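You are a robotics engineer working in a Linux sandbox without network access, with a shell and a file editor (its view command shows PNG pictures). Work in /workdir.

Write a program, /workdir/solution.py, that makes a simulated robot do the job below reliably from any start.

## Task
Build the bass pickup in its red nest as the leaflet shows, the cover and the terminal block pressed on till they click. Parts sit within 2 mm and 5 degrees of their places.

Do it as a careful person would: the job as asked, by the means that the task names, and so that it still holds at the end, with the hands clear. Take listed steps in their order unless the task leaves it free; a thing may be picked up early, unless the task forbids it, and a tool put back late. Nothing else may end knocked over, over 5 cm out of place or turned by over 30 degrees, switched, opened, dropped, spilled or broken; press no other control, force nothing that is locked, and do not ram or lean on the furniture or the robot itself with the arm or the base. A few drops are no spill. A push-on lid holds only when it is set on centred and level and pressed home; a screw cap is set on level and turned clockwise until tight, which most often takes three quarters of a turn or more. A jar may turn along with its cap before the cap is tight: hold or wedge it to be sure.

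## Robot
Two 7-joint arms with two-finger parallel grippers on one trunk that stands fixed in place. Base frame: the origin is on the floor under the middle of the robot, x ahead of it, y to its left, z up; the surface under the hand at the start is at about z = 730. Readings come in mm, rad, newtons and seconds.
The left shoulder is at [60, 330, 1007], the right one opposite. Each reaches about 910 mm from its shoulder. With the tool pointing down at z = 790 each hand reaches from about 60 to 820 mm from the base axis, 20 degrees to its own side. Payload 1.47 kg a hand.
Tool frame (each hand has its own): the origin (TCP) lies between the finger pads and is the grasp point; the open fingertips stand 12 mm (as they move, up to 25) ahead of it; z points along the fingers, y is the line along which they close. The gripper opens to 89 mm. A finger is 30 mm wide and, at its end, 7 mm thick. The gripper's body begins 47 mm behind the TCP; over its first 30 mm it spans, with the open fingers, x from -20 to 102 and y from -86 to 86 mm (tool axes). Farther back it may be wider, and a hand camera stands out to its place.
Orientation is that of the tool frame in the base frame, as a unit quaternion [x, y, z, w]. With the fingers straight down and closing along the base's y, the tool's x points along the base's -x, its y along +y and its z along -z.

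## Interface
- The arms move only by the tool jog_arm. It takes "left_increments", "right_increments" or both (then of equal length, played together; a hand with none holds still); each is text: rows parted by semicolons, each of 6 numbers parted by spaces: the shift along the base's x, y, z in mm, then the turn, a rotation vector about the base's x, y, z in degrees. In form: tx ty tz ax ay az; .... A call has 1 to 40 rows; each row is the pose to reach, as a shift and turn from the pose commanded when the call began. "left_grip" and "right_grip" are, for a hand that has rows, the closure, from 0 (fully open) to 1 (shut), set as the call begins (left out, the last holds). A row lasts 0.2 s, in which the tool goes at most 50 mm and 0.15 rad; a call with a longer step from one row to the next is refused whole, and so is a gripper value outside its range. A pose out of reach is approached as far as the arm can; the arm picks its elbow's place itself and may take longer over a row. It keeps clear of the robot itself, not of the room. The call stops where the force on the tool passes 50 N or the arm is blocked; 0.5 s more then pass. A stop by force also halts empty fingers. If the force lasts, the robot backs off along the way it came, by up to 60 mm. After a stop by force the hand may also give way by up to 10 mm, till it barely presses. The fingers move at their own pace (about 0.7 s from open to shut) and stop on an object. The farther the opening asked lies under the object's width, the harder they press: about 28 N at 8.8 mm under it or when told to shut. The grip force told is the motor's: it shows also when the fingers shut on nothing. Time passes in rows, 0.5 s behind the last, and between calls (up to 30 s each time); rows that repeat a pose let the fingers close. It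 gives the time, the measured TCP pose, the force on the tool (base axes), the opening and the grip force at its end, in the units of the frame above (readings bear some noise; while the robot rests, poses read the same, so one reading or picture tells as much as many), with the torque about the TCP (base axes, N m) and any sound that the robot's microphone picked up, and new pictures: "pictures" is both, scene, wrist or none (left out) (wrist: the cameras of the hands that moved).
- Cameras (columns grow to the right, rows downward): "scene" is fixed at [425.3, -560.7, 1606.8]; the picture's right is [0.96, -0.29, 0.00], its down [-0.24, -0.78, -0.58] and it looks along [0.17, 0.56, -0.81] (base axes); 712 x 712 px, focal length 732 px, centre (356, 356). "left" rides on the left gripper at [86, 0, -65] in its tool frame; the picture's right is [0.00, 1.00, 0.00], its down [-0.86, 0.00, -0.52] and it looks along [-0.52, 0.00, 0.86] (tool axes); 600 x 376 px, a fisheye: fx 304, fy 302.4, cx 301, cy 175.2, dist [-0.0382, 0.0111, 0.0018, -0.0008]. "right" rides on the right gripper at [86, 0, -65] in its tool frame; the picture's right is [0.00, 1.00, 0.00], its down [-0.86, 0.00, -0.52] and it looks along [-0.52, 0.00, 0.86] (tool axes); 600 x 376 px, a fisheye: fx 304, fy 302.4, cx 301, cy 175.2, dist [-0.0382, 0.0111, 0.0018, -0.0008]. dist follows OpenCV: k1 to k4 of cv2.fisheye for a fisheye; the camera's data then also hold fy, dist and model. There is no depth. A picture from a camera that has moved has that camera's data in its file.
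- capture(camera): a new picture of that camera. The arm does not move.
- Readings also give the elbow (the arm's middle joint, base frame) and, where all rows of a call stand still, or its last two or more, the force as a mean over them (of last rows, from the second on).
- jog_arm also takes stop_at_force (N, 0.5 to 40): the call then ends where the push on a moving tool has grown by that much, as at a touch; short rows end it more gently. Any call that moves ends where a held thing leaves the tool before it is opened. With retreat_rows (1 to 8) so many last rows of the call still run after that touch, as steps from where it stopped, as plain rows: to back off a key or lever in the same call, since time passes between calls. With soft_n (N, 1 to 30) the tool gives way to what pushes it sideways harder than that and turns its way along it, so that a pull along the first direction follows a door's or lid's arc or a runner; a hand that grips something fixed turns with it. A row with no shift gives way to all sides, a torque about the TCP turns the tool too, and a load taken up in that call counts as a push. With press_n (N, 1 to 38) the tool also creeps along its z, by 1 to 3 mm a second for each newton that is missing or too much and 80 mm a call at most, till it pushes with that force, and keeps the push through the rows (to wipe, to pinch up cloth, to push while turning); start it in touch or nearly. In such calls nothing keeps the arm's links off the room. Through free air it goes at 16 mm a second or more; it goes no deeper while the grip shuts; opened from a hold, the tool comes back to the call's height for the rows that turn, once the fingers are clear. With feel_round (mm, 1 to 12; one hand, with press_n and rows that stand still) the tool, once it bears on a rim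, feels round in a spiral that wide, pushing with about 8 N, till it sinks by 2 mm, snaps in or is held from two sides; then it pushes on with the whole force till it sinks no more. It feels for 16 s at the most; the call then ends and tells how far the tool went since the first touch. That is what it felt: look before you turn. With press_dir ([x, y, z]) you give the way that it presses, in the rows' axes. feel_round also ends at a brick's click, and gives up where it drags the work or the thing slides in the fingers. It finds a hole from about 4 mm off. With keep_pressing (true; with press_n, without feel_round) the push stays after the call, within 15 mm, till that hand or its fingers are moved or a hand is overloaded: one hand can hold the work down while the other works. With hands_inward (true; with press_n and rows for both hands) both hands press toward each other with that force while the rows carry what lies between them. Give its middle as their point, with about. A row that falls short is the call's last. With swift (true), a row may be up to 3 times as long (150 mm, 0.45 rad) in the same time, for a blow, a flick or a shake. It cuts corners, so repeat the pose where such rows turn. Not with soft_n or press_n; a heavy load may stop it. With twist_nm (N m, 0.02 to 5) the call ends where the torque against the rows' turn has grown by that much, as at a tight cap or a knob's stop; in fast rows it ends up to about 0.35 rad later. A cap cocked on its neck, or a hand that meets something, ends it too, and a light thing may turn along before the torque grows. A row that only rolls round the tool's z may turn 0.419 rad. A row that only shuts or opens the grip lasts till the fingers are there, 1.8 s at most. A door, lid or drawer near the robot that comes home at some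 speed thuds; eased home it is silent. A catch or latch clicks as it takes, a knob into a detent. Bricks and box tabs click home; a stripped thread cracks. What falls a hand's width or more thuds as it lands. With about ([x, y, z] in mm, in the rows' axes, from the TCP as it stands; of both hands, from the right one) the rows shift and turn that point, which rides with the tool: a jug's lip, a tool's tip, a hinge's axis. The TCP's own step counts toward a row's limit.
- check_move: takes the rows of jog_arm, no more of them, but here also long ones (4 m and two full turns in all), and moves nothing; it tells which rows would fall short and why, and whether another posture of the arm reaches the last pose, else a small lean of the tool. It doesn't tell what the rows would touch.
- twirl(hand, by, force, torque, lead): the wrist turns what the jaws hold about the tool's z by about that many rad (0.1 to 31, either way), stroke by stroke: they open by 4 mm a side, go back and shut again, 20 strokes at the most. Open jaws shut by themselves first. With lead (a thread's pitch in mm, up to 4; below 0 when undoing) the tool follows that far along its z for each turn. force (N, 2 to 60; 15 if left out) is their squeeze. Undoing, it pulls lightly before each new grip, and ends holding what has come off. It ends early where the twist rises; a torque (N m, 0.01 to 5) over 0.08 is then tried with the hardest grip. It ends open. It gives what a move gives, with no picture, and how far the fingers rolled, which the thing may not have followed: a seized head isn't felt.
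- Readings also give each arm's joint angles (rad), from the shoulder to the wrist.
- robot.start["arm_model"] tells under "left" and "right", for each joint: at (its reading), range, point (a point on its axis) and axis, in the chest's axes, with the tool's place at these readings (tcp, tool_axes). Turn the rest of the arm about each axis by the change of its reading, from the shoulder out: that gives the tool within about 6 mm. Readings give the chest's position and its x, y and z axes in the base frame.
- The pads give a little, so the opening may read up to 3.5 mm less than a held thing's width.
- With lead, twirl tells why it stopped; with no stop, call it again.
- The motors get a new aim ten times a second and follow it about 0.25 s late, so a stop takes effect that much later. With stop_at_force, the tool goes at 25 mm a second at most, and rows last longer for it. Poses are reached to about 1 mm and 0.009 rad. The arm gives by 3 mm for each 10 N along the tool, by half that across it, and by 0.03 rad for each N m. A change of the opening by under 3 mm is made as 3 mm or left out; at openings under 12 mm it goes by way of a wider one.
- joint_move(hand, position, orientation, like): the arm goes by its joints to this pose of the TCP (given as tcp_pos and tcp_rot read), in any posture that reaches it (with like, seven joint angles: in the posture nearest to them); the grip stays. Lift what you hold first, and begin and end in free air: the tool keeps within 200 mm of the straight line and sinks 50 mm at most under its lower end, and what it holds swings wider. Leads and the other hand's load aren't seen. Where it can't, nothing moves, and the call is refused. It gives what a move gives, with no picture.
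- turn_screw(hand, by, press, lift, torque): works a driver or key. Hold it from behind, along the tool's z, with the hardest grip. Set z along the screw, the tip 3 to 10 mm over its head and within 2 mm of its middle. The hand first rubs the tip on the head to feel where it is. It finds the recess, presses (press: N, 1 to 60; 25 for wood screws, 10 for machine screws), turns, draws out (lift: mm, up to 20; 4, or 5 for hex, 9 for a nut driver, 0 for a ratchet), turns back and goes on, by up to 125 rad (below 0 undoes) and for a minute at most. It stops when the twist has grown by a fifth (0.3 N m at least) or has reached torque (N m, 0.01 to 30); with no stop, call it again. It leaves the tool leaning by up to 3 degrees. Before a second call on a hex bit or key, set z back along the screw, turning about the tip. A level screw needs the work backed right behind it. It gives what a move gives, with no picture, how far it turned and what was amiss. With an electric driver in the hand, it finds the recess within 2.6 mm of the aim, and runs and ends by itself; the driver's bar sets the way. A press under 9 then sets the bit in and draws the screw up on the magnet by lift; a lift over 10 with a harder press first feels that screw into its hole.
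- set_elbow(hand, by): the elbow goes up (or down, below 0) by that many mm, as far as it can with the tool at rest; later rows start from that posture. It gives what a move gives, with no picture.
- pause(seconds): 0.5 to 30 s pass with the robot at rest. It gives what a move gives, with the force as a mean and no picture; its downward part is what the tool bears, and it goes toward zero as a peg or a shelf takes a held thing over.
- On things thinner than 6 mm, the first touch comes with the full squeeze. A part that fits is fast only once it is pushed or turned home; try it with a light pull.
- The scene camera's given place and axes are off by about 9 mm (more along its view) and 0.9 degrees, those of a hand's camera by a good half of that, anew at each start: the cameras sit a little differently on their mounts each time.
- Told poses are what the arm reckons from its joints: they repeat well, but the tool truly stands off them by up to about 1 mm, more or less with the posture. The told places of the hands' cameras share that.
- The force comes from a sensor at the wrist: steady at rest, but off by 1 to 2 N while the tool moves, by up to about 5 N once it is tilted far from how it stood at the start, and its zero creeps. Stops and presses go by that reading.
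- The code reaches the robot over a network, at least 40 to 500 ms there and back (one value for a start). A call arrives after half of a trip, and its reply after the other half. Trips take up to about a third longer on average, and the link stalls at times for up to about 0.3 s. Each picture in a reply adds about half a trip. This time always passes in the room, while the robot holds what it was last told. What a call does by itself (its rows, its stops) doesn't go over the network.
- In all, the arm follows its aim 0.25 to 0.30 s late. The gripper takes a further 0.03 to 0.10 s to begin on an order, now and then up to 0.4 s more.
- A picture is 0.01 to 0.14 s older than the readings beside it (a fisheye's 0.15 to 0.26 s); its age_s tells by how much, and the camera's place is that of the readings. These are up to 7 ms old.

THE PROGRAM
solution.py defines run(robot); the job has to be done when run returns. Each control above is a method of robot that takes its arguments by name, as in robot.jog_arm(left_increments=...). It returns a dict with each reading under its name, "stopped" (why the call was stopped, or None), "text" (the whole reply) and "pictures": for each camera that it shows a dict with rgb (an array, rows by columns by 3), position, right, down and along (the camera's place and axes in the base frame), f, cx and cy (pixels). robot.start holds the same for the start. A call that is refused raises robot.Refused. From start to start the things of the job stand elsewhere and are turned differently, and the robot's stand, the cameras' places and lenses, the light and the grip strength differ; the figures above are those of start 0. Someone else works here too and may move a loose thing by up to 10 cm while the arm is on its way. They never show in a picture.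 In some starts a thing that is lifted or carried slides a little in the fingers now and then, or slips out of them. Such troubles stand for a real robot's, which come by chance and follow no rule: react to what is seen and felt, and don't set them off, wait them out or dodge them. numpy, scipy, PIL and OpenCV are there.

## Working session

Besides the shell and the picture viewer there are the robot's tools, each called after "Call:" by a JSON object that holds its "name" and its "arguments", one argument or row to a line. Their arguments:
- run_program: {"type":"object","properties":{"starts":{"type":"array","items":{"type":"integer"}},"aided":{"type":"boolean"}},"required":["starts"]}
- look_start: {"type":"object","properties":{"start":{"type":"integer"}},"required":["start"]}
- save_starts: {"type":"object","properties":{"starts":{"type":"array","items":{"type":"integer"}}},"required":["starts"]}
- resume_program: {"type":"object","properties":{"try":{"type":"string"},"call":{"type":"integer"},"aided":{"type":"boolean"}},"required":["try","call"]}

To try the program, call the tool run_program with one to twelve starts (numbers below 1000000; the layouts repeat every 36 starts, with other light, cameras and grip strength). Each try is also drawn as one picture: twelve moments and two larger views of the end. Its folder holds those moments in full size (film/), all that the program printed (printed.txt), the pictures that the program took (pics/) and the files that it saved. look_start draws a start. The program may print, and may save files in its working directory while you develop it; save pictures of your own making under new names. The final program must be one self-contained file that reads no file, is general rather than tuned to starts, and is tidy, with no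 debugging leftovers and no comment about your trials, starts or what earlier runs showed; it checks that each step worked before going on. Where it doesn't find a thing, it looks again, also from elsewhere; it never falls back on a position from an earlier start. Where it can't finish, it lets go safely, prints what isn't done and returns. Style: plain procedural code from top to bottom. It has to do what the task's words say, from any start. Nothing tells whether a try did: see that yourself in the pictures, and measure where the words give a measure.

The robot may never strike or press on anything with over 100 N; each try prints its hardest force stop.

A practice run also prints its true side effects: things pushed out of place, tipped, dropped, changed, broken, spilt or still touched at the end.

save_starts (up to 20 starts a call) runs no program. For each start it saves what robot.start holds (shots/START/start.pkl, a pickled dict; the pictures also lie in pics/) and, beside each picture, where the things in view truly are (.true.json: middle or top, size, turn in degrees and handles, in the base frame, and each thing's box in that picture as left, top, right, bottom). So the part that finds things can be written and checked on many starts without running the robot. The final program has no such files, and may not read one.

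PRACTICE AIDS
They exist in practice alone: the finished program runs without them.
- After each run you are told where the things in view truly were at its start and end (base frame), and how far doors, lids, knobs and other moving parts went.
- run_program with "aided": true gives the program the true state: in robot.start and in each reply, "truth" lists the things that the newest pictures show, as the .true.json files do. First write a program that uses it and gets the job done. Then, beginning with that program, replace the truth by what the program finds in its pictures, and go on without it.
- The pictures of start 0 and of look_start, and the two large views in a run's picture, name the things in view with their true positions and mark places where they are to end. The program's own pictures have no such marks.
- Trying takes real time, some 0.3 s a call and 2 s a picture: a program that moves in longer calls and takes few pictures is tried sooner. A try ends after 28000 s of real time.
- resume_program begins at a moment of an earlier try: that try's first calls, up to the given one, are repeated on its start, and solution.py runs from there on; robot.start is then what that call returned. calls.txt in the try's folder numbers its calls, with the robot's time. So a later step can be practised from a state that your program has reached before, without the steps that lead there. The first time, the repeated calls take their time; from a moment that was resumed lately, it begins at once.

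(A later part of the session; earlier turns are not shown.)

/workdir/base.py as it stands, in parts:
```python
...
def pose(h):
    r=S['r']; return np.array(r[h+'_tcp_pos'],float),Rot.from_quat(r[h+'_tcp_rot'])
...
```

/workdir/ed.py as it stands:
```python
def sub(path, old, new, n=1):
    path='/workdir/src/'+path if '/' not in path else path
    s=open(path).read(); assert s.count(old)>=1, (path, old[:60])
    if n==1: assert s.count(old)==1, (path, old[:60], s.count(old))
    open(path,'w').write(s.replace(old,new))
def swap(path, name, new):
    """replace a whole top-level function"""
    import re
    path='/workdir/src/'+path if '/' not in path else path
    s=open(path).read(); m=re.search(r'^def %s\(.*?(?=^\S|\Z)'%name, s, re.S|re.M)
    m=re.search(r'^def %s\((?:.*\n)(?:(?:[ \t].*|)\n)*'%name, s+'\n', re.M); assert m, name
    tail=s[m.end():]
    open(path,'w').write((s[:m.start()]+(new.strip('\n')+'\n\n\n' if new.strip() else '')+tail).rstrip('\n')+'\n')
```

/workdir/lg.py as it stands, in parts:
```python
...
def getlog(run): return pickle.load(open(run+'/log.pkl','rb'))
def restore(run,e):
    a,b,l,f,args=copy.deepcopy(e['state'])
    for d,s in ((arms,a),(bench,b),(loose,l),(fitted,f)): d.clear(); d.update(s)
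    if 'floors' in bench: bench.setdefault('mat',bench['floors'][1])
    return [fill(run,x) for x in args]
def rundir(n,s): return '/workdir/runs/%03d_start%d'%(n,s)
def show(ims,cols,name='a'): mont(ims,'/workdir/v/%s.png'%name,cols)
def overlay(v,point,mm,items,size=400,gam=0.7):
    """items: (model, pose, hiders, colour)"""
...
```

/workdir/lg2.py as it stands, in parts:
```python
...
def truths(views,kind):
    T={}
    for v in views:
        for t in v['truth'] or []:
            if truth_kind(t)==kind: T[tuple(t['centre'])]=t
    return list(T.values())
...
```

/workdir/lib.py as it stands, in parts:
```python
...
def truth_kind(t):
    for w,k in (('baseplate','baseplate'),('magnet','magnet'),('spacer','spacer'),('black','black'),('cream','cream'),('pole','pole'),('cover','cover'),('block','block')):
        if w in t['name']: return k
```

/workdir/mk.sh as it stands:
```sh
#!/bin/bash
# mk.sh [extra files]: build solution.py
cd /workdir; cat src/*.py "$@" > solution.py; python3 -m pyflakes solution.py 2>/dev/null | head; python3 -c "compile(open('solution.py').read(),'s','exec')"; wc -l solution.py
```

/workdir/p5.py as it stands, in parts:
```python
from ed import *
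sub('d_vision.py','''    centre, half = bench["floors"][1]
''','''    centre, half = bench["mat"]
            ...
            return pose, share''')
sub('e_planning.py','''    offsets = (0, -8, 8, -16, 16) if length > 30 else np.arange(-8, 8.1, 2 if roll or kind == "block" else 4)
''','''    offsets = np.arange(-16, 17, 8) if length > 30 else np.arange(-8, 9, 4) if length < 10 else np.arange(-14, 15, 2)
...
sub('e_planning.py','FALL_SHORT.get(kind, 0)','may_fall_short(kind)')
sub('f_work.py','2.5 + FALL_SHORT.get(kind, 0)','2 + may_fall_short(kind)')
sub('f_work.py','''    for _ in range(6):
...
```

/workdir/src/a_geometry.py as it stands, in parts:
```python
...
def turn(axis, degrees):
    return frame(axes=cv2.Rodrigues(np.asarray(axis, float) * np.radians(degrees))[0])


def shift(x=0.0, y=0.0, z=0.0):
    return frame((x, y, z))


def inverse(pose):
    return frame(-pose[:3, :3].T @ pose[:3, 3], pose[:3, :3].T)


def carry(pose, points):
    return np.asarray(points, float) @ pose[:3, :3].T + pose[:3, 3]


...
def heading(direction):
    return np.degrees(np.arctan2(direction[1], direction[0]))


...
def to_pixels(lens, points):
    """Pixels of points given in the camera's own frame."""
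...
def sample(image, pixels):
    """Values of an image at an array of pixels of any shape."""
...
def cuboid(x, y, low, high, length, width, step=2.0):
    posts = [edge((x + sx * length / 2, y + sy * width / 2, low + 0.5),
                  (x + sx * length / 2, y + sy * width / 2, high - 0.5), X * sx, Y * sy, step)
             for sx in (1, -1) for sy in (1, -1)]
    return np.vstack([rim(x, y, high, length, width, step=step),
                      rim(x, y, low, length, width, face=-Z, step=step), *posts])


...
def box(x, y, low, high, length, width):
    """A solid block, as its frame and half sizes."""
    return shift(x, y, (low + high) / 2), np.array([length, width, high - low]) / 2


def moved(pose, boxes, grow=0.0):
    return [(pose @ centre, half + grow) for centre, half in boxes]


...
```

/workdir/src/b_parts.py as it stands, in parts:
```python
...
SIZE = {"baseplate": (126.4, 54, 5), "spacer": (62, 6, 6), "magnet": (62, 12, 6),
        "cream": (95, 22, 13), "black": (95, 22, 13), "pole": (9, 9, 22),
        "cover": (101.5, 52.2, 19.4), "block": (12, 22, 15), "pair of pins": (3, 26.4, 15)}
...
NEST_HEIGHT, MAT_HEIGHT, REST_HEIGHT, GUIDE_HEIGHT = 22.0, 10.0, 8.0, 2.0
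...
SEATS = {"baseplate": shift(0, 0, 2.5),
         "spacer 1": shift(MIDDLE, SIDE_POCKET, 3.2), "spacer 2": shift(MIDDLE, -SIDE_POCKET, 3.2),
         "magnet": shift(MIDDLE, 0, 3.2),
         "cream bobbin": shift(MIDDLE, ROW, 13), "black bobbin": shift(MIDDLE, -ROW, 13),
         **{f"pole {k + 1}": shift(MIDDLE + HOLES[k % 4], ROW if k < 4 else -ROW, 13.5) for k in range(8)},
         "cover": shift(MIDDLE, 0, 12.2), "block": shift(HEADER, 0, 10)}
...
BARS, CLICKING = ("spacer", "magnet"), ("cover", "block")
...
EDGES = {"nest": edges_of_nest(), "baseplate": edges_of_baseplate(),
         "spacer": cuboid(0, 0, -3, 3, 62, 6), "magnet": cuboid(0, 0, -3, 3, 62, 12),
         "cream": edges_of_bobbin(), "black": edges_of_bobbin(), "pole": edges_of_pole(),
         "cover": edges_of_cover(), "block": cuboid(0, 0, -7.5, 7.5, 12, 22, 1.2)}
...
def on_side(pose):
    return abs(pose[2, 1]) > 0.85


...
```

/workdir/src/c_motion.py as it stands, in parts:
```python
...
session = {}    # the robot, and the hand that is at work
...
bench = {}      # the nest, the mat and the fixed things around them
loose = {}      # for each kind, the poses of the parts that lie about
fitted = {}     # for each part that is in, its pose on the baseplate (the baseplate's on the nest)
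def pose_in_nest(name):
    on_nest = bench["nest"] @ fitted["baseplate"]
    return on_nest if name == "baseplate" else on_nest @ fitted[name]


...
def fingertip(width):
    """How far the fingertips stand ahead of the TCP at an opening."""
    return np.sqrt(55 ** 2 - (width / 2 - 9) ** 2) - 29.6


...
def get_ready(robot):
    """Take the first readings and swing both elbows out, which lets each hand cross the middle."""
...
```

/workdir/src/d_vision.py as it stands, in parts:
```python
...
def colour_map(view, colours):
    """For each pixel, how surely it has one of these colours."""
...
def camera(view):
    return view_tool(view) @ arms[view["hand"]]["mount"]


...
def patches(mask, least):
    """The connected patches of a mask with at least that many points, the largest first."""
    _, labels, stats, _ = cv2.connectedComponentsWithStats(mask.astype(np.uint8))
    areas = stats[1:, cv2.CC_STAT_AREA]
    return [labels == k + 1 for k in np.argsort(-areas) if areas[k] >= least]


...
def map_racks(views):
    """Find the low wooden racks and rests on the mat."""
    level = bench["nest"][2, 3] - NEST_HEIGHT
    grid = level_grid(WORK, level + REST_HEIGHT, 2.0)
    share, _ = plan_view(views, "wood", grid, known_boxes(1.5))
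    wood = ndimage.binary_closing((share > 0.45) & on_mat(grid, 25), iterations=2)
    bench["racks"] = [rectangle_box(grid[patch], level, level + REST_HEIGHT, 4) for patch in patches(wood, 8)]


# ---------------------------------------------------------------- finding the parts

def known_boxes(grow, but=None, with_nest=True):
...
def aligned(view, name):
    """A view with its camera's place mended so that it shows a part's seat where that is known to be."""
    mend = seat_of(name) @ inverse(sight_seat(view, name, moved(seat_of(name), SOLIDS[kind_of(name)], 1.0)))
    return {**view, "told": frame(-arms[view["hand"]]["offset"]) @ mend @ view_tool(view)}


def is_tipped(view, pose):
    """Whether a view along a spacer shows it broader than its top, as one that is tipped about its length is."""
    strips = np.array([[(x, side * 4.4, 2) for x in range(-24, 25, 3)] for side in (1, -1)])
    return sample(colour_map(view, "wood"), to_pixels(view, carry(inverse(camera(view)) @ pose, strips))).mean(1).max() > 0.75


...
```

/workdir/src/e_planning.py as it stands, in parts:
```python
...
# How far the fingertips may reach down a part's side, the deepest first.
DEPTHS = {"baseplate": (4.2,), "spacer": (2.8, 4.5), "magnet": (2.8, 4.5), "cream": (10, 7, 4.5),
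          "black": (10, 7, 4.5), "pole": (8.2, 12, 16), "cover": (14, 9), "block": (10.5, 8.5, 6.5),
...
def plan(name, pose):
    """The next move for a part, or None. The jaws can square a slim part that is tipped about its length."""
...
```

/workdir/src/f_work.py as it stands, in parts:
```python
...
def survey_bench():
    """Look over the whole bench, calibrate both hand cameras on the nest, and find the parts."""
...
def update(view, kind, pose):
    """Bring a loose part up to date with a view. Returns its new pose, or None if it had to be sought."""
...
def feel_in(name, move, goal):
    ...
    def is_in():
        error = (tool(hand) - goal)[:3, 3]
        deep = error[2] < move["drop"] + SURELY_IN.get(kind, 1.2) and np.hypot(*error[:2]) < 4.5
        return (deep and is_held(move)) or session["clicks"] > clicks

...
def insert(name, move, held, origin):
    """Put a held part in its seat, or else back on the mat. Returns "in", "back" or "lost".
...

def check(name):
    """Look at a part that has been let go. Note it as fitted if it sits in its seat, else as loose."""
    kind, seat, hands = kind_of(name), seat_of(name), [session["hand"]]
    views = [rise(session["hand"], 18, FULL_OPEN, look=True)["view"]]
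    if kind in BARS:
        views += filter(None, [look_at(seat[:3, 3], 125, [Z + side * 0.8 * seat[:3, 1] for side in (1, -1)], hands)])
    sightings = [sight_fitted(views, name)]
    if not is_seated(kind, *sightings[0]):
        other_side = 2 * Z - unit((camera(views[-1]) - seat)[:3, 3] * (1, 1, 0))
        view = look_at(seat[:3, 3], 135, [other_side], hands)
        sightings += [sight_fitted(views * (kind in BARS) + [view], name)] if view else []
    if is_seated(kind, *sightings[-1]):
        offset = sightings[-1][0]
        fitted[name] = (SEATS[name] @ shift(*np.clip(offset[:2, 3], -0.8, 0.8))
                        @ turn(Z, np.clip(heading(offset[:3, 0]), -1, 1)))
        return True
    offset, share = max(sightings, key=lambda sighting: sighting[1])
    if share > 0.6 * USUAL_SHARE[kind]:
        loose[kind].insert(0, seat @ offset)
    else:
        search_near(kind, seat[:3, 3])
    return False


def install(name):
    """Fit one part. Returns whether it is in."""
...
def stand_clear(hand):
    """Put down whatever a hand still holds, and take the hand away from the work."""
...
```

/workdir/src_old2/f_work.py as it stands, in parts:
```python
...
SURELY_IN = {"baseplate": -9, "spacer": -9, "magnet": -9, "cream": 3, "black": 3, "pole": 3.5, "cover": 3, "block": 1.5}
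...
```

```bash
cd /workdir; python3 summ.py runs/022_* | cut -c1-3000; python3 - <<'E'
exec(open('/workdir/lg2.py').read())
for s in (230,243):
    e=getlog(rundir(22,s))[-1]
    print([(t['name'][:12],t['centre'],t['tilt'],t['foot_top_z']) for t in e['truth'] if truth_kind(t) in BARS])
E
```

```text
== runs/022_start230
96 baseplate :  MAP x v-0.1 w54.1 T(l t-0 c0.3) h.52 h.52 h.51 vT1.9 feel[-0.2,-0.1,0.9]? in(-0.2,-0.4,0.9/0.0) fit(0.4,-0.0,0.4;-0.1,-0.8).57
231 spacer 1 :  x vT9.9 top-0.1 v0.2 w5.6 T(l t-0 c0.3) h.51 h.51 h.58 vT5.1 note roll [ 0.    0.    0.   31.11  0.   fit(-0.4,-1.6,-1.6;45.2,-0.0).56 fit(-0.2,-1.6,-1.8;45.1,0.4).50 check spacer 1 NOT SEATED x vT10.8 top0.8 v0.3 w62.1 T(l t-0 c4.6 stage) h.16 vT4.4 set_down spacer True x vT9.9 top-0.1 v-0.3 w0.0 T(l t-0 c0.3 FAIL) search_near spacer True [538.33 -19.42 7 x vT9.9 top-0.1 v-0.0 w5.6 T(l t7 c3.0) h.60 h.60 h.58 vT3.4 feel[-1.5,-0.8,-2.2] in(-1.6,-1.5,-0.6/0.0) fit(0.1,-0.0,-0.2;-0.2,-0.4).56
437 spacer 2 :  x vT10.1 top0.1 v0.1 w5.6 T(l t-0 c0.4) h.56 h.56 h.50 vT5.6 note yaw [ 0.    0.    0.    0.    0.    fit(0.2,-0.1,2.2;0.1,-0.2).49 fit(0.4,0.5,2.6;0.4,-0.2).54 check spacer 2 NOT SEATED x vT10.2 top0.3 v0.3 w62.1 T(l t-0 c2.0 stage) h.58 vT4.1 set_down spacer True x vT9.9 top-0.1 v0.5 w0.0 T(l t-0 c0.3 FAIL) search_near spacer True [540.13 -24.53 7 x vT10.8 top0.9 v-0.0 w6.5 T(l t-0 c0.3) h.80 vT2.5 set_down spacer True x vT8.8 top-1.2 v0.5 w62.1 T(l t-0 c4.7 stage) h.08 vT2.7 set_down spacer True xMOVED x vT10.3 top0.3 v-0.1 w5.6 T(r t-0 c1.1) h.60 h.60 h.55 vT2.2 feel[0.9,-0.1,-0.3]? in(1.5,-0.1,-0.0/0.0) fit(0.1,-0.1,0.3;0.2,0.6).51
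480 magnet :  x vT10.0 top-0.0 v0.0 w12.1 T(l t-0 c0.5) h.47 h.47 h.55 vT3.1 note roll [ 0.  0.  0. 14.  0.  0.] fit(-0.1,-0.4,-0.2;0.7,0.4).65
483.7 c222 cpu 19 elbow (567.0, 222) nest [652.4  73.1 762.2]
== runs/022_start243
138 baseplate :  MAP x v0.3 w54.1 T(l t6 c0.3) h.50 h.50 h.52 vT1.7 feel[-0.1,-2.0,1.1]? feel[0.1,-0.8,0.1]? NOTIN(0.3,-3.0,1.4/0.0) h.55(-2.7,-0.8,-1.4) h.53(-2.6,-0.8,-1.4) vT1.3 feel[-0.7,-0.2,0.0] in(-0.4,-0.2,-0.3/0.0) fit(0.5,-0.6,0.0;0.1,-0.4).58
395 spacer 1 :  x vT10.5 top0.5 v-0.4 w5.6 T(l t-0 c0.9) h.51 h.51 h.60 vT4.3 note side [ 0.   -2.07  0.    0.    0.   fit(0.9,-0.2,2.4;45.1,-0.2).39 fit(0.2,1.0,0.7;44.8,0.1).46 check spacer 1 NOT SEATED x x vT10.9 top0.9 v-0.1 w62.1 T(r t-0 c2.9 stage) h.26 vT6.6 set_down spacer True x vT11.3 top1.3 v-0.0 w0.0 T(r t-0 c0.3 FAIL) search_near spacer True [530.19   1.02 7 x vT10.6 top0.6 v0.5 w5.6 T(l t-0 c0.9) !the held thing left the tool! insert spacer 1 lost search_near spacer True [526.59   2.12 7 x vT9.5 top-0.5 v0.2 w6.5 T(l t-0 c0.9) h.83 vT3.6 set_down spacer True x vT9.7 top-0.3 v-0.1 w62.1 T(l t-0 c1.8 stage) h.28(-4.0,-1.8,-0.3) vT2.0 set_down spacer True x x vT10.1 top0.1 v-0.4 w5.6 T(r t-0 c0.3) h.56 h.56 h.59 vT2.1 feel[-1.2,-1.4,-0.2]? in(-0.8,-1.4,-0.7/0.0) fit(0.2,-0.2,0.2;-0.3,0.4).57
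771 spacer 2 False :  x vT10.9 top0.9 v0.3 w0.0 T(l t-0 c0.3 FAIL) search_near spacer True [617.9  265.95 7 x vT11.1 top1.1 v0.4 w0.0 T(l t-0 c0.6 FAIL) search_near spacer True [627.39 265.5  7 xMOVED search_near spacer True [635.51 236.06 7 x noplan vT4.8 search_near spacer True [635.41 236.24 7 x vT10.9 top0.9 vT5.0 T(l t-0 c0.6 FAIL) search_near spacer True [635.25 235.95 7 x vT10.4 top0.4 v0.4 w0.0 T(l t7 c3.3 FAIL) search_near spacer True [638.76 237.   7 x noplan vT3.8 search_near spacer True [638.59 236.78 7 x vT10.0 top-0.0 vT2.3 w0.0 T(l t7 c3.2 FAIL) search_near spacer True [638.63 236.86 7 x vT9.6 top-0.4 vT3.8 T(l t-7 c3.7 FAIL) search_near spacer True [638.35 236.87 7 x noplan vT3.9 search_near spacer True [643.43 237.14 7 x vT12.2 top2.2 vT3.4 T(l t-7 c3.1 FAIL) search_near spacer True [643.53 237.18 7 x vT10.3 top0.4 vT5.7 T(l t-0 c4.2 FAIL) search_near spacer True [643.32 236.93 7 x noplan vT3.4 search_near spacer True [643.17 236.93 7
775.0 c289 cpu 47 elbow (574.9, 155) nest [652.99 -25.74 761.4 ]
[('bar magnet', [652.0, 83.0, 768.0], 0, [765.0, 771.0]), ('maple spacer', [632.0, 83.0, 769.0], 37, [765.0, 773.0]), ('maple spacer', [672.0, 83.0, 768.0], 0, [765.0, 771.0])]
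[('bar magnet', [627.0, 165.0, 751.0], 0, [748.0, 754.0]), ('maple spacer', [643.0, 236.0, 743.0], 90, [740.0, 745.0]), ('maple spacer', [672.0, -17.0, 768.0], 0, [765.0, 771.0])]
```

```bash
cd /workdir; cat > t62.py <<'E'
exec(open('/workdir/lg2.py').read())
import sys
for d in sys.argv[1:]:
    print(d)
    for e in getlog(d):
        a=e['state'][4] if 'state' in e else None
        if e['fn']=='examine' and a[1] in BARS and e['result'] is not None:
            T=truths([a[0]],a[1]); P=e['result']
            t=min(T,key=lambda t:np.linalg.norm(P[:3,3]-t['centre']))
            print(e['call'],'ex',a[1][:3],P[:3,3].round(1),'err(own)',(P[:3,:3].T@(P[:3,3]-t['centre'])).round(1),'yaw %.1f/%d'%(heading(P[:3,0]),t['yaw']),'tilt',t['tilt'],t['foot_top_z'],'side' if on_side(P) else '')
        if e['fn']=='take' and a[0] in BARS: print(e['call'],'   take',a[2]['hand'],'w%.0f'%a[2]['width'],'open %.0f'%a[2]['opening'],'FAIL' if e['result'] is None else 'ok', 'g',a[2]['grasp'][:3,3].round(1))
        if e['fn']=='sight_fitted' and a[1][:3] in('spa','mag'):
            print(e['call'],'   fitted',a[1],[(t['centre'],t['tilt']) for t in truths(a[0][-1:],'spacer') if t['centre'][2]>760])
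E
python3 t62.py runs/022_start230 runs/022_start243 | head -90
```

```text
runs/022_start230
30 ex spa [657.7 365.2 751.2] err(own) [ 0.2 -0.7  0.2] yaw 90.5/-90 tilt 0 [748.0, 754.0] 
38    take left w6 open 16 ok g [-0.   0.  25.3]
51    fitted spacer 1 [([672.0, 83.0, 769.0], 44)]
52    fitted spacer 1 [([672.0, 83.0, 769.0], 44)]
53 ex spa [669.3  84.1 764.6] err(own) [-0.9 -5.1 -1.2] yaw -91.1/-90 tilt 44 [764.0, 773.0] 
61    take left w62 open 66 ok g [ 0. 12. 21.]
68 ex spa [538.4 -18.8 743.2] err(own) [ 1.2 -1.4 -0.8] yaw 91.7/92 tilt 45 [739.0, 748.0] 
77    take left w6 open 16 FAIL g [-0.   0.  25.3]
81 ex spa [538.7 -19.2 743.2] err(own) [0.8 0.2 0.2] yaw 93.8/94 tilt 0 [740.0, 746.0] 
89    take left w6 open 16 ok g [-2.7  0.  26.9]
98    fitted spacer 1 [([672.0, 83.0, 768.0], 0)]
99 ex spa [618.2 365.7 751.2] err(own) [ 0.7 -1.2  0.2] yaw 90.4/-90 tilt 0 [748.0, 754.0] 
107    take left w6 open 16 ok g [-0.   0.  25.3]
117    fitted spacer 2 [([632.0, 83.0, 771.0], 0), ([672.0, 83.0, 768.0], 0)]
118    fitted spacer 2 [([632.0, 83.0, 771.0], 0), ([672.0, 83.0, 768.0], 0)]
119 ex spa [632.2  82.7 770.5] err(own) [ 0.3  0.2 -0.5] yaw -94.0/-94 tilt 0 [767.0, 774.0] 
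127    take left w62 open 72 ok g [ -0.  -12.   19.3]
134 ex spa [540.1 -20.5 743.2] err(own) [0.1 0.5 0.2] yaw 0.9/0 tilt 0 [740.0, 746.0] 
143    take left w6 open 16 FAIL g [ 0.  -0.  25.3]
147 ex spa [540.6 -25.2 741.4] err(own) [ 0.6 -0.2 -1.6] yaw 0.8/1 tilt 90 [740.0, 745.0] 
155    take left w6 open 16 ok g [-0.   0.  25.3]
164 ex spa [540.2 -21.1 743.2] err(own) [0.2 0.2 1.1] yaw -0.1/0 tilt 90 [740.0, 745.0] side
172    take left w62 open 66 ok g [-0.  19.3 12. ]
180 ex spa [535.7 -22.5 743.2] err(own) [-1.5  0.3  0.2] yaw 87.8/88 tilt 0 [740.0, 746.0] 
181 ex spa [535.2 -21.3 743.2] err(own) [-0.3  0.8  0.2] yaw 87.8/88 tilt 0 [740.0, 746.0] 
189    take right w6 open 16 ok g [ 0.  -0.  25.3]
198    fitted spacer 2 [([632.0, 83.0, 768.0], 0), ([672.0, 83.0, 768.0], 0)]
200 ex mag [627.1 265.7 751.2] err(own) [ 0.7 -0.1  0.2] yaw 89.9/-90 tilt 0 [748.0, 754.0] 
208    take left w12 open 22 ok g [ 0.  -0.  25.5]
221    fitted magnet [([632.0, 83.0, 769.0], 37), ([672.0, 83.0, 768.0], 0)]
runs/022_start243
36 ex spa [657.  266.4 750.4] err(own) [ 1.4 -0.  -0.6] yaw 90.1/-90 tilt 0 [748.0, 754.0] 
44    take left w6 open 16 ok g [-0.   0.  25.3]
54    fitted spacer 1 [([672.0, -17.0, 769.0], 47)]
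55    fitted spacer 1 [([672.0, -17.0, 769.0], 47)]
56 ex spa [672.  -16.7 766.2] err(own) [-0.3 -2.  -2. ] yaw -89.1/-90 tilt 47 [764.0, 773.0] 
58 ex spa [673.4 -15.  767.6] err(own) [-2.   0.1 -2. ] yaw -88.5/-90 tilt 47 [764.0, 773.0] 
66    take right w62 open 72 ok g [ 0. 12. 21.]
73 ex spa [529.5   0.7 742.4] err(own) [ 0.7  2.2 -1.6] yaw 58.3/58 tilt 45 [739.0, 748.0] 
82    take right w6 open 16 FAIL g [ 0.  -0.  25.3]
87 ex spa [530.5   0.8 742.4] err(own) [ 1.   0.1 -0.6] yaw 53.7/52 tilt 0 [740.0, 746.0] 
95    take left w6 open 16 ok g [-0.   0.  25.3]
103 ex spa [526.7   2.5 742.4] err(own) [ 0.8 -0.3 -0.6] yaw 53.4/53 tilt 90 [740.0, 745.0] 
111    take left w6 open 16 ok g [-0.   0.  25.3]
120 ex spa [529.9  -0.8 742.4] err(own) [-0.1 -0.6  0.8] yaw -0.3/-1 tilt 90 [740.0, 745.0] side
128    take left w62 open 72 ok g [-0.  19.3 12. ]
136 ex spa [533.8   3.4 742.4] err(own) [-0.2  0.4 -0.6] yaw 1.4/1 tilt 0 [740.0, 746.0] 
137 ex spa [533.6   3.7 742.4] err(own) [-0.3  0.7 -0.6] yaw 2.2/1 tilt 0 [740.0, 746.0] 
145    take right w6 open 16 ok g [ 0.  -0.  25.3]
154    fitted spacer 1 [([672.0, -17.0, 768.0], 0)]
156 ex spa [617.3 266.3 750.4] err(own) [ 1.3 -0.3 -0.6] yaw 90.2/-90 tilt 0 [748.0, 754.0] 
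165    take left w6 open 16 FAIL g [-0.   0.  25.3]
169 ex spa [617.9 264.6 750.4] err(own) [-0.4  0.1 -0.6] yaw 89.2/-90 tilt 0 [748.0, 754.0] 
178    take left w6 open 16 FAIL g [ 0.  -0.  25.3]
182 ex spa [635.9 236.3 742.4] err(own) [ 0.3 -0.9 -0.6] yaw 88.7/-91 tilt 180 [740.0, 746.0] 
186 ex spa [636.1 236.3 742.4] err(own) [ 0.3 -1.1 -0.6] yaw 88.8/-91 tilt 180 [740.0, 746.0] 
194 ex spa [634.4 235.7 742.4] err(own) [ 0.7  0.6 -0.6] yaw 89.0/-91 tilt 180 [740.0, 746.0] 
201    take left w6 open 16 FAIL g [ 0.  -0.  25.3]
205 ex spa [635.3 236.3 742.4] err(own) [ 1.3 -0.3 -0.6] yaw 90.9/-91 tilt 180 [740.0, 746.0] 
214    take left w6 open 16 FAIL g [-2.7  0.  26.9]
218 ex spa [638.6 236.5 742.4] err(own) [ 0.5  0.3 -0.6] yaw 91.3/-89 tilt 90 [740.0, 745.0] 
226 ex spa [638.6 236.4 742.4] err(own) [ 0.4  0.4 -0.6] yaw 91.5/-89 tilt 90 [740.0, 745.0] 
236    take left w6 open 16 FAIL g [ 2.7 -0.  26.9]
240 ex spa [638.6 237.7 742.4] err(own) [ 1.7  0.3 -0.6] yaw 91.4/-89 tilt 90 [740.0, 745.0] 
247    take left w6 open 16 FAIL g [ 2.7  0.  26.9]
251 ex spa [638.6 236.2 742.4] err(own) [ 0.2  0.4 -0.6] yaw 91.6/-89 tilt 90 [740.0, 745.0] 
259 ex spa [643.5 236.5 742.4] err(own) [ 0.5 -0.5 -0.6] yaw 89.0/-91 tilt 90 [740.0, 745.0] 
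266    take left w6 open 16 FAIL g [-2.7  0.  26.9]
270 ex spa [643.5 237.6 741.6] err(own) [ 1.6 -0.4 -1.4] yaw 89.3/-91 tilt 90 [740.0, 745.0] 
277    take left w6 open 16 FAIL g [-0.   0.  25.3]
281 ex spa [643.5 236.7 742.4] err(own) [ 0.7 -0.5 -0.6] yaw 89.8/-91 tilt 90 [740.0, 745.0] 
```

```bash
cd /workdir; cat > t63.py <<'E'
exec(open('/workdir/lg2.py').read())
d=rundir(22,243); ims=[]
def wire(b): return (cuboid(0,0,-b[1][2],b[1][2],2*b[1][0],2*b[1][1]),b[0],None,(0,0,255))
for e in getlog(d):
    if e['fn']=='examine' and e['call'] in (182,194,226,259):
        v,k,g=restore(d,e); P=e['result']
        ims.append(overlay(v,P[:3,3],70,[(EDGES[k],P,[],(0,255,255))]+[wire(b) for b in bench['racks'] if np.linalg.norm(b[0][:2,3]-P[:2,3])<100],450))
print([(b[0][:3,3].round(),(2*b[1]).round()) for b in bench['racks']])
show(ims,2)
E
python3 t63.py
```

```text
[(array([ 694., -260.,  743.]), array([156.,  24.,   8.])), (array([ 638., -261.,  743.]), array([158.,  24.,   8.])), (array([541., 154., 743.]), array([38., 16.,  8.])), (array([559., 220., 743.]), array([17.,  9.,  8.]))]
```

View /workdir/v/a.png

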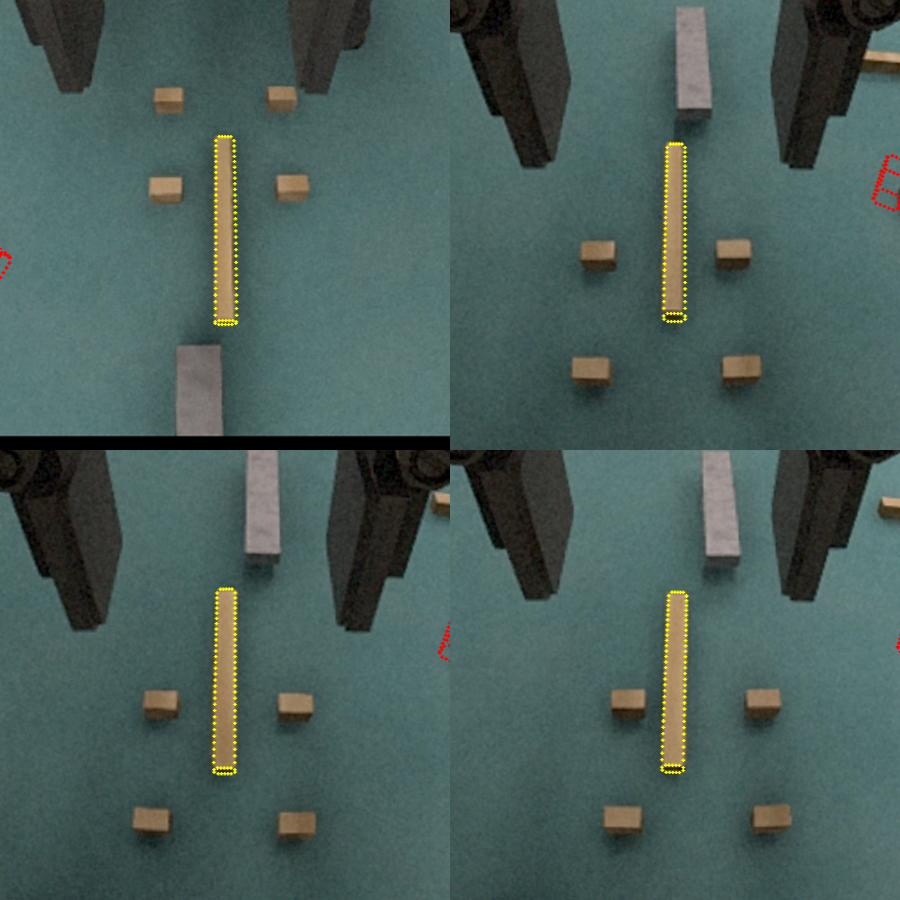

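```bash
cd /workdir; cat > e4.py <<'E'
from ed import *
sub('e_planning.py','"spacer": (2.8, 4.5), "magnet": (2.8, 4.5)','"spacer": (4.5, 3.7), "magnet": (4.5, 3.3)')
sub('d_vision.py','''for patch in patches(wood, 8)]
''','''for patch in patches(wood, 8)]
    for kind in BARS:
        rests = [box(end * 18.6, 0, -3 - REST_HEIGHT, -3, 9, SIZE[kind][1] + 9) for end in (1, -1)]
        bench["racks"] += [rest for pose in loose[kind] if pose[2, 3] > level + REST_HEIGHT for rest in moved(pose, rests)]
''')
sub('d_vision.py','"""Find the low wooden racks and rests on the mat."""','"""Find the low wooden racks on the mat. A bar that lies above the mat hides its two rests."""')
E
python3 e4.py; cat > t64.py <<'E'
exec(open('/workdir/lg2.py').read())
R=[]
for d in sorted(glob.glob('/workdir/runs/01[6-9]_*')+glob.glob('/workdir/runs/02*')):
    if not os.path.exists(d+'/log.pkl'): continue
    for e in getlog(d):
        if e['fn']=='sight_fitted' and e['state'][4][1]=='magnet':
            V,name=restore(d,e); V=V if isinstance(V,list) else [V]
            v=aligned(V[0],name)
            if v['width']<80 : pass
            for s in('spacer 1','spacer 2'):
                if s not in fitted: continue
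                P=pose_in_nest(s)
                strips = np.array([[(x, side * 4.4, 2) for x in range(-24, 25, 3)] for side in (1, -1)])
                sc=sample(colour_map(v, "wood"), to_pixels(v, carry(inverse(camera(v)) @ P, strips))).mean(1)
                T=truths([v],'spacer'); t=min(T,key=lambda t:np.linalg.norm(P[:3,3]-t['centre'])) if T else {'tilt':-1,'centre':[0,0,0]}
                R.append((round(float(sc.max()),2),d[-12:],e['call'],s,t['tilt'],t['centre'][2],round(v['width'])))
R.sort(reverse=True); print(len(R))
for r in R[:14]: print(r)
print([r for r in R if 5<r[4]<170 ])
E
python3 t64.py
```

```text
34
(1.0, '020_start230', 116, 'spacer 1', 127, 769.0, 89)
(0.99, '022_start230', 221, 'spacer 2', 37, 769.0, 89)
(0.99, '018_start216', 182, 'spacer 1', 118, 769.0, 89)
(0.97, '021_start237', 132, 'spacer 2', 43, 769.0, 89)
(0.93, '018_start216', 181, 'spacer 1', 118, 769.0, 89)
(0.75, '021_start233', 169, 'spacer 1', 180, 768.0, 89)
(0.75, '021_start233', 168, 'spacer 1', 180, 768.0, 89)
(0.57, '020_start230', 116, 'spacer 2', 0, 768.0, 89)
(0.48, '018_start216', 181, 'spacer 2', 3, 770.0, 89)
(0.48, '016_start157', 97, 'spacer 2', 0, 768.0, 89)
(0.47, '016_start157', 97, 'spacer 1', 0, 768.0, 89)
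(0.46, '016_start153', 86, 'spacer 1', 0, 768.0, 89)
(0.4, '016_start160', 89, 'spacer 2', 0, 768.0, 89)
(0.29, '021_start233', 236, 'spacer 1', 180, 768.0, 89)
[(1.0, '020_start230', 116, 'spacer 1', 127, 769.0, 89), (0.99, '022_start230', 221, 'spacer 2', 37, 769.0, 89), (0.99, '018_start216', 182, 'spacer 1', 118, 769.0, 89), (0.97, '021_start237', 132, 'spacer 2', 43, 769.0, 89), (0.93, '018_start216', 181, 'spacer 1', 118, 769.0, 89)]
```

```bash
cd /workdir; sed -e "s/e\['state'\]\[4\]\[1\]=='magnet'/e['state'][4][1][:3]=='spa'/; s/for s in('spacer 1','spacer 2'):/for s in(name,):/; s/if s not in fitted: continue/pass/; s/P=pose_in_nest(s)/P=seat_of(s)@sight_fitted(V,name)[0]; P=P@turn(X,-45) if abs(P[2,1])>0.4 else P/" t64.py > t65.py; sed -i 's/^for r in R\[:14\].*/print([(r[0],r[4],r[5]) for r in R if r[0]>0.3])/; s/^print(\[r for r in R if 5<.*/print([(r[0],r[4],r[5]) for r in R if 5<r[4]%90<85])/' t65.py; python3 t65.py
```

```text
68
[(1.0, 47, 769.0), (1.0, 44, 769.0), (1.0, 44, 769.0), (1.0, 47, 769.0), (1.0, 47, 769.0), (1.0, 53, 769.0), (1.0, 48, 769.0), (1.0, 44, 769.0), (0.99, 52, 769.0), (0.99, 47, 769.0), (0.99, 53, 769.0), (0.99, 46, 769.0), (0.99, 46, 769.0), (0.99, 45, 769.0), (0.99, 48, 769.0), (0.99, 118, 769.0), (0.99, 118, 769.0), (0.98, 47, 769.0), (0.98, 47, 769.0), (0.98, 45, 769.0), (0.98, 118, 769.0), (0.96, 52, 769.0), (0.96, 118, 769.0), (0.82, 109, 769.0), (0.82, 109, 769.0), (0.57, 180, 768.0), (0.52, 90, 770.0), (0.52, 90, 770.0), (0.52, 3, 770.0), (0.52, 3, 770.0), (0.51, 0, 768.0), (0.51, 0, 768.0), (0.48, 90, 770.0), (0.46, 90, 770.0), (0.46, 0, 768.0), (0.41, 0, 768.0), (0.4, 0, 768.0)]
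[(1.0, 47, 769.0), (1.0, 44, 769.0), (1.0, 44, 769.0), (1.0, 47, 769.0), (1.0, 47, 769.0), (1.0, 53, 769.0), (1.0, 48, 769.0), (1.0, 44, 769.0), (0.99, 52, 769.0), (0.99, 47, 769.0), (0.99, 53, 769.0), (0.99, 46, 769.0), (0.99, 46, 769.0), (0.99, 45, 769.0), (0.99, 48, 769.0), (0.99, 118, 769.0), (0.99, 118, 769.0), (0.98, 47, 769.0), (0.98, 47, 769.0), (0.98, 45, 769.0), (0.98, 118, 769.0), (0.96, 52, 769.0), (0.96, 118, 769.0), (0.82, 109, 769.0), (0.82, 109, 769.0)]
```

```bash
cd /workdir; cat > e4.py <<'E'
from ed import *
sub('d_vision.py','.mean(1).max() > 0.75','.mean(1).max() > 0.79')
sub('f_work.py','''                        @ turn(Z, np.clip(heading(offset[:3, 0]), -1, 1)))
        return True
''','''                        @ turn(Z, np.clip(heading(offset[:3, 0]), -1, 1)))
        if kind == "magnet":
            check_spacers(aligned(views[0], name))
        return True
''')
sub('f_work.py','''def check(name):''','''def check_spacers(view):
    """Note as loose again a spacer that was tipped while the magnet went in beside it."""
    for name in ("spacer 1", "spacer 2"):
        if is_tipped(view, pose_in_nest(name)):
            loose["spacer"].insert(0, pose_in_nest(name))
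            fitted["magnet"] = SEATS["magnet"]
            del fitted[name]


def check(name):''')
swap('f_work.py','run','''
def missing():
    return [name for name in SEATS if name not in fitted]


def run(robot):
    try:
        get_ready(robot)
        if survey_bench():
            for _ in range(len(SEATS) + 4):
                if not missing() or not install(missing()[0]):
                    break
    except (robot.Refused, RuntimeError) as trouble:
        print("Had to stop:", trouble)
    if "hand" in session:
        stand_clear(session["hand"])
    print("Not done: " + ", ".join(missing()) if missing() else "The pickup is built.")
''')
E
python3 e4.py; ./mk.sh dbg.py miss.py
```

```text
2047 solution.py
```

Call:
{"name": "run_program", "arguments": {
  "starts": [230,243,237],
  "aided": true
}}

```text
start 230: the program ran to its end; ended at 385 s after 209 calls; force stops 0; side effects: none; picture: runs/023_start230/film.png
truly, at the start (base frame, mm): pickup baseplate middle [489.0, 156.0, 750.0], turned -123.0 degrees; bar magnet middle [627.0, 265.0, 751.0], turned -90.0 degrees; maple spacer middle [617.0, 365.0, 751.0], turned -90.0 degrees; maple spacer middle [657.0, 365.0, 751.0], turned -90.0 degrees; black coil bobbin middle [505.0, 284.0, 746.0], turned -4.0 degrees; cream coil bobbin middle [809.0, 403.0, 746.0], turned 6.0 degrees; pole piece middle [721.0, -302.0, 751.0], turned -88.0 degrees; pole piece middle [577.0, 50.0, 751.0], turned 128.0 degrees; pole piece middle [694.0, -300.0, 751.0], turned -40.0 degrees; pole piece middle [519.0, 33.0, 751.0], turned -15.0 degrees; pole piece middle [694.0, 183.0, 751.0], turned -90.0 degrees; pole piece middle [483.0, -20.0, 751.0], turned -144.0 degrees; pole piece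 middle [572.0, 82.0, 751.0], turned -30.0 degrees; pole piece middle [521.0, -259.0, 751.0], turned -54.0 degrees; pickup cover middle [602.0, -298.0, 750.0], turned -130.0 degrees; terminal block middle [745.0, -80.0, 746.0], turned -33.0 degrees
truly, at the end (base frame, mm): pickup baseplate middle [653.0, 73.0, 772.0], turned -90.0 degrees; bar magnet middle [627.0, 265.0, 751.0], turned -90.0 degrees; maple spacer middle [617.0, 365.0, 751.0], turned -90.0 degrees; maple spacer middle [541.0, -21.0, 743.0], turned -180.0 degrees; black coil bobbin middle [505.0, 284.0, 746.0], turned -4.0 degrees; cream coil bobbin middle [809.0, 403.0, 746.0], turned 6.0 degrees; pole piece middle [721.0, -302.0, 751.0], turned -88.0 degrees; pole piece middle [577.0, 50.0, 751.0], turned 128.0 degrees; pole piece middle [694.0, -300.0, 751.0], turned -40.0 degrees; pole piece middle [519.0, 33.0, 751.0], turned -15.0 degrees; pole piece middle [694.0, 183.0, 751.0], turned -90.0 degrees; pole piece middle [483.0, -20.0, 751.0], turned -144.0 degrees; pole piece middle [572.0, 82.0, 751.0], turned -30.0 degrees; pole piece middle [521.0, -259.0, 751.0], turned -54.0 degrees; pickup cover middle [602.0, -298.0, 750.0], turned -130.0 degrees; terminal block middle [745.0, -80.0, 746.0], turned -33.0 degrees
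Not done: spacer 1, spacer 2, magnet, cream bobbin, black bobbin, pole 1, pole 2, pole 3, pole 4, pole 5, pole 6, pole 7, pole 8, cover, block

start 243: the program ran to its end; ended at 386 s after 211 calls; force stops 0; side effects: none; picture: runs/023_start243/film.png
truly, at the start (base frame, mm): pickup baseplate middle [516.0, 195.0, 757.0], turned 58.0 degrees; bar magnet middle [627.0, 165.0, 751.0], turned -90.0 degrees; maple spacer middle [617.0, 265.0, 751.0], turned -90.0 degrees; maple spacer middle [657.0, 265.0, 751.0], turned -90.0 degrees; black coil bobbin middle [692.0, 359.0, 746.0], turned -97.0 degrees; cream coil bobbin middle [823.0, 290.0, 746.0], turned 173.0 degrees; pole piece middle [576.0, -210.0, 751.0], turned -124.0 degrees; pole piece middle [650.0, -162.0, 751.0], turned -107.0 degrees; pole piece middle [445.0, -182.0, 741.0], turned 112.0 degrees; pole piece middle [456.0, -106.0, 741.0], turned 141.0 degrees; pole piece middle [485.0, -214.0, 751.0], turned -62.0 degrees; pole piece middle [458.0, -211.0, 741.0], turned 134.0 degrees; pole piece middle [494.0, -52.0, 751.0], turned 96.0 degrees; pole piece middle [581.0, -137.0, 751.0], turned -104.0 degrees; pickup cover middle [637.0, -411.0, 750.0], turned -21.0 degrees; terminal block middle [517.0, -119.0, 746.0], turned -128.0 degrees
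truly, at the end (base frame, mm): pickup baseplate middle [653.0, -26.0, 772.0], turned -90.0 degrees; bar magnet middle [627.0, 165.0, 751.0], turned -90.0 degrees; maple spacer middle [529.0, -1.0, 743.0], turned 179.0 degrees; maple spacer middle [657.0, 265.0, 751.0], turned -90.0 degrees; black coil bobbin middle [692.0, 359.0, 746.0], turned -97.0 degrees; cream coil bobbin middle [823.0, 290.0, 746.0], turned 173.0 degrees; pole piece middle [576.0, -210.0, 751.0], turned -124.0 degrees; pole piece middle [650.0, -162.0, 751.0], turned -107.0 degrees; pole piece middle [445.0, -182.0, 741.0], turned 112.0 degrees; pole piece middle [456.0, -106.0, 741.0], turned 141.0 degrees; pole piece middle [485.0, -214.0, 751.0], turned -62.0 degrees; pole piece middle [458.0, -211.0, 741.0], turned 134.0 degrees; pole piece middle [494.0, -52.0, 751.0], turned 96.0 degrees; pole piece middle [581.0, -137.0, 751.0], turned -104.0 degrees; pickup cover middle [637.0, -411.0, 750.0], turned -21.0 degrees; terminal block middle [517.0, -119.0, 746.0], turned -128.0 degrees
Not done: spacer 1, spacer 2, magnet, cream bobbin, black bobbin, pole 1, pole 2, pole 3, pole 4, pole 5, pole 6, pole 7, pole 8, cover, block

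start 237: the program ran to its end; ended at 371 s after 211 calls; force stops 0; side effects: none; picture: runs/023_start237/film.png
truly, at the start (base frame, mm): pickup baseplate middle [535.0, 281.0, 755.0], turned 110.0 degrees; bar magnet middle [627.0, 165.0, 751.0], turned -90.0 degrees; maple spacer middle [617.0, 265.0, 751.0], turned -90.0 degrees; maple spacer middle [657.0, 265.0, 751.0], turned -90.0 degrees; black coil bobbin middle [532.0, 46.0, 746.0], turned 140.0 degrees; cream coil bobbin middle [772.0, 252.0, 746.0], turned 88.0 degrees; pole piece middle [747.0, -4.0, 751.0], turned -69.0 degrees; pole piece middle [446.0, -201.0, 741.0], turned -152.0 degrees; pole piece middle [730.0, -299.0, 751.0], turned -52.0 degrees; pole piece middle [600.0, -184.0, 751.0], turned -91.0 degrees; pole piece middle [575.0, -118.0, 751.0], turned 139.0 degrees; pole piece middle [726.0, -136.0, 751.0], turned -103.0 degrees; pole piece middle [670.0, -193.0, 751.0], turned -132.0 degrees; pole piece middle [460.0, -103.0, 741.0], turned 150.0 degrees; pickup cover middle [725.0, -416.0, 750.0], turned 7.0 degrees; terminal block middle [463.0, -274.0, 737.0], turned -151.0 degrees
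truly, at the end (base frame, mm): pickup baseplate middle [653.0, -27.0, 772.0], turned -90.0 degrees; bar magnet middle [627.0, 165.0, 751.0], turned -90.0 degrees; maple spacer middle [531.0, -32.0, 743.0], turned 180.0 degrees; maple spacer middle [657.0, 265.0, 751.0], turned -90.0 degrees; black coil bobbin middle [532.0, 46.0, 746.0], turned 140.0 degrees; cream coil bobbin middle [772.0, 252.0, 746.0], turned 88.0 degrees; pole piece middle [747.0, -4.0, 751.0], turned -69.0 degrees; pole piece middle [446.0, -201.0, 741.0], turned -152.0 degrees; pole piece middle [730.0, -299.0, 751.0], turned -52.0 degrees; pole piece middle [600.0, -184.0, 751.0], turned -91.0 degrees; pole piece middle [575.0, -118.0, 751.0], turned 139.0 degrees; pole piece middle [726.0, -136.0, 751.0], turned -103.0 degrees; pole piece middle [670.0, -193.0, 751.0], turned -132.0 degrees; pole piece middle [460.0, -103.0, 741.0], turned 150.0 degrees; pickup cover middle [725.0, -416.0, 750.0], turned 7.0 degrees; terminal block middle [463.0, -274.0, 737.0], turned -151.0 degrees
Not done: spacer 1, spacer 2, magnet, cream bobbin, black bobbin, pole 1, pole 2, pole 3, pole 4, pole 5, pole 6, pole 7, pole 8, cover, block
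```

```bash
cd /workdir; cat > e4.py <<'E'
from ed import *
sub('e_planning.py','"spacer": (4.5, 3.7)','"spacer": (4.5, 3.6)')
sub('f_work.py','''        deep = error[2] < move["drop"] + SURELY_IN.get(kind, 1.2) and np.hypot(*error[:2]) < 4.5
''','''        deep = error[2] < (move["drop"] + SURELY_IN[kind] if kind in SURELY_IN else 1.3) and np.hypot(*error[:2]) < 4.5
''')
E
python3 e4.py; cat > t66.py <<'E'
exec(open('/workdir/lg2.py').read())
for d in sorted(glob.glob('/workdir/runs/016_*')+glob.glob('/workdir/runs/023*')):
    L=getlog(d); bare=[e for e in L if e['fn']=='map_parts'][0]['bare'].astype(np.float32); seen=set(); o=[]
    for e in L:
        if e['fn']=='plan' and e['state'][4][0][:3] in('spa','mag') and e['state'][4][0] not in seen:
            name,P=restore(d,e); seen.add(name); bench['bare']=bare; session.update(failed=[],hand=e['hand'])
            m=plan(name,P)
            o.append('None' if not m else '%s c%.1f t%.0f d%.2f dep%.1f'%(m['seat'],m['cost'],np.degrees(np.arcsin(m['take'][2,0])),m['drop'],3-(m['grasp']@shift(z=fingertip(m['width'])))[2,3]))
    print(d[-3:],' | '.join(o))
E
python3 t66.py
```

```text
152 
153 False c5.1 t-0 d0.00 dep4.5 | True c5.2 t14 d0.55 dep-0.0 | True c7.8 t20 d0.07 dep-1.8
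154 True c1.7 t-0 d0.56 dep3.6 | True c1.0 t-0 d0.56 dep3.6 | True c0.4 t-0 d0.08 dep3.3
155 True c1.6 t-0 d0.56 dep3.6 | True c1.0 t-0 d0.56 dep3.6 | True c0.4 t-0 d0.08 dep3.3
156 True c4.4 t7 d0.56 dep1.8 | True c3.2 t-0 d0.56 dep3.6 | True c1.7 t7 d0.08 dep1.5
157 False c5.3 t-0 d0.00 dep4.5 | True c9.1 t26 d0.53 dep-3.0 | True c4.2 t14 d0.07 dep-0.3
159 True c1.9 t-0 d0.56 dep3.6 | True c1.0 t-0 d0.56 dep3.6 | True c0.4 t-0 d0.08 dep3.3
160 False c4.9 t-0 d0.00 dep4.5 | True c9.3 t26 d0.53 dep-3.0 | True c5.0 t14 d0.07 dep-0.3
161 True c1.8 t-0 d0.56 dep3.6 | True c1.0 t-0 d0.56 dep3.6 | True c0.4 t-0 d0.08 dep3.3
162 True c4.0 t14 d0.55 dep-0.0 | True c1.1 t-0 d0.56 dep3.6 | True c1.4 t-0 d0.08 dep3.3
230 True c1.0 t-0 d0.56 dep3.6
237 True c1.8 t-0 d0.56 dep3.6
243 True c1.6 t-0 d0.56 dep3.6
```

```bash
cd /workdir; ./mk.sh dbg.py miss.py
```

```text
2047 solution.py
```

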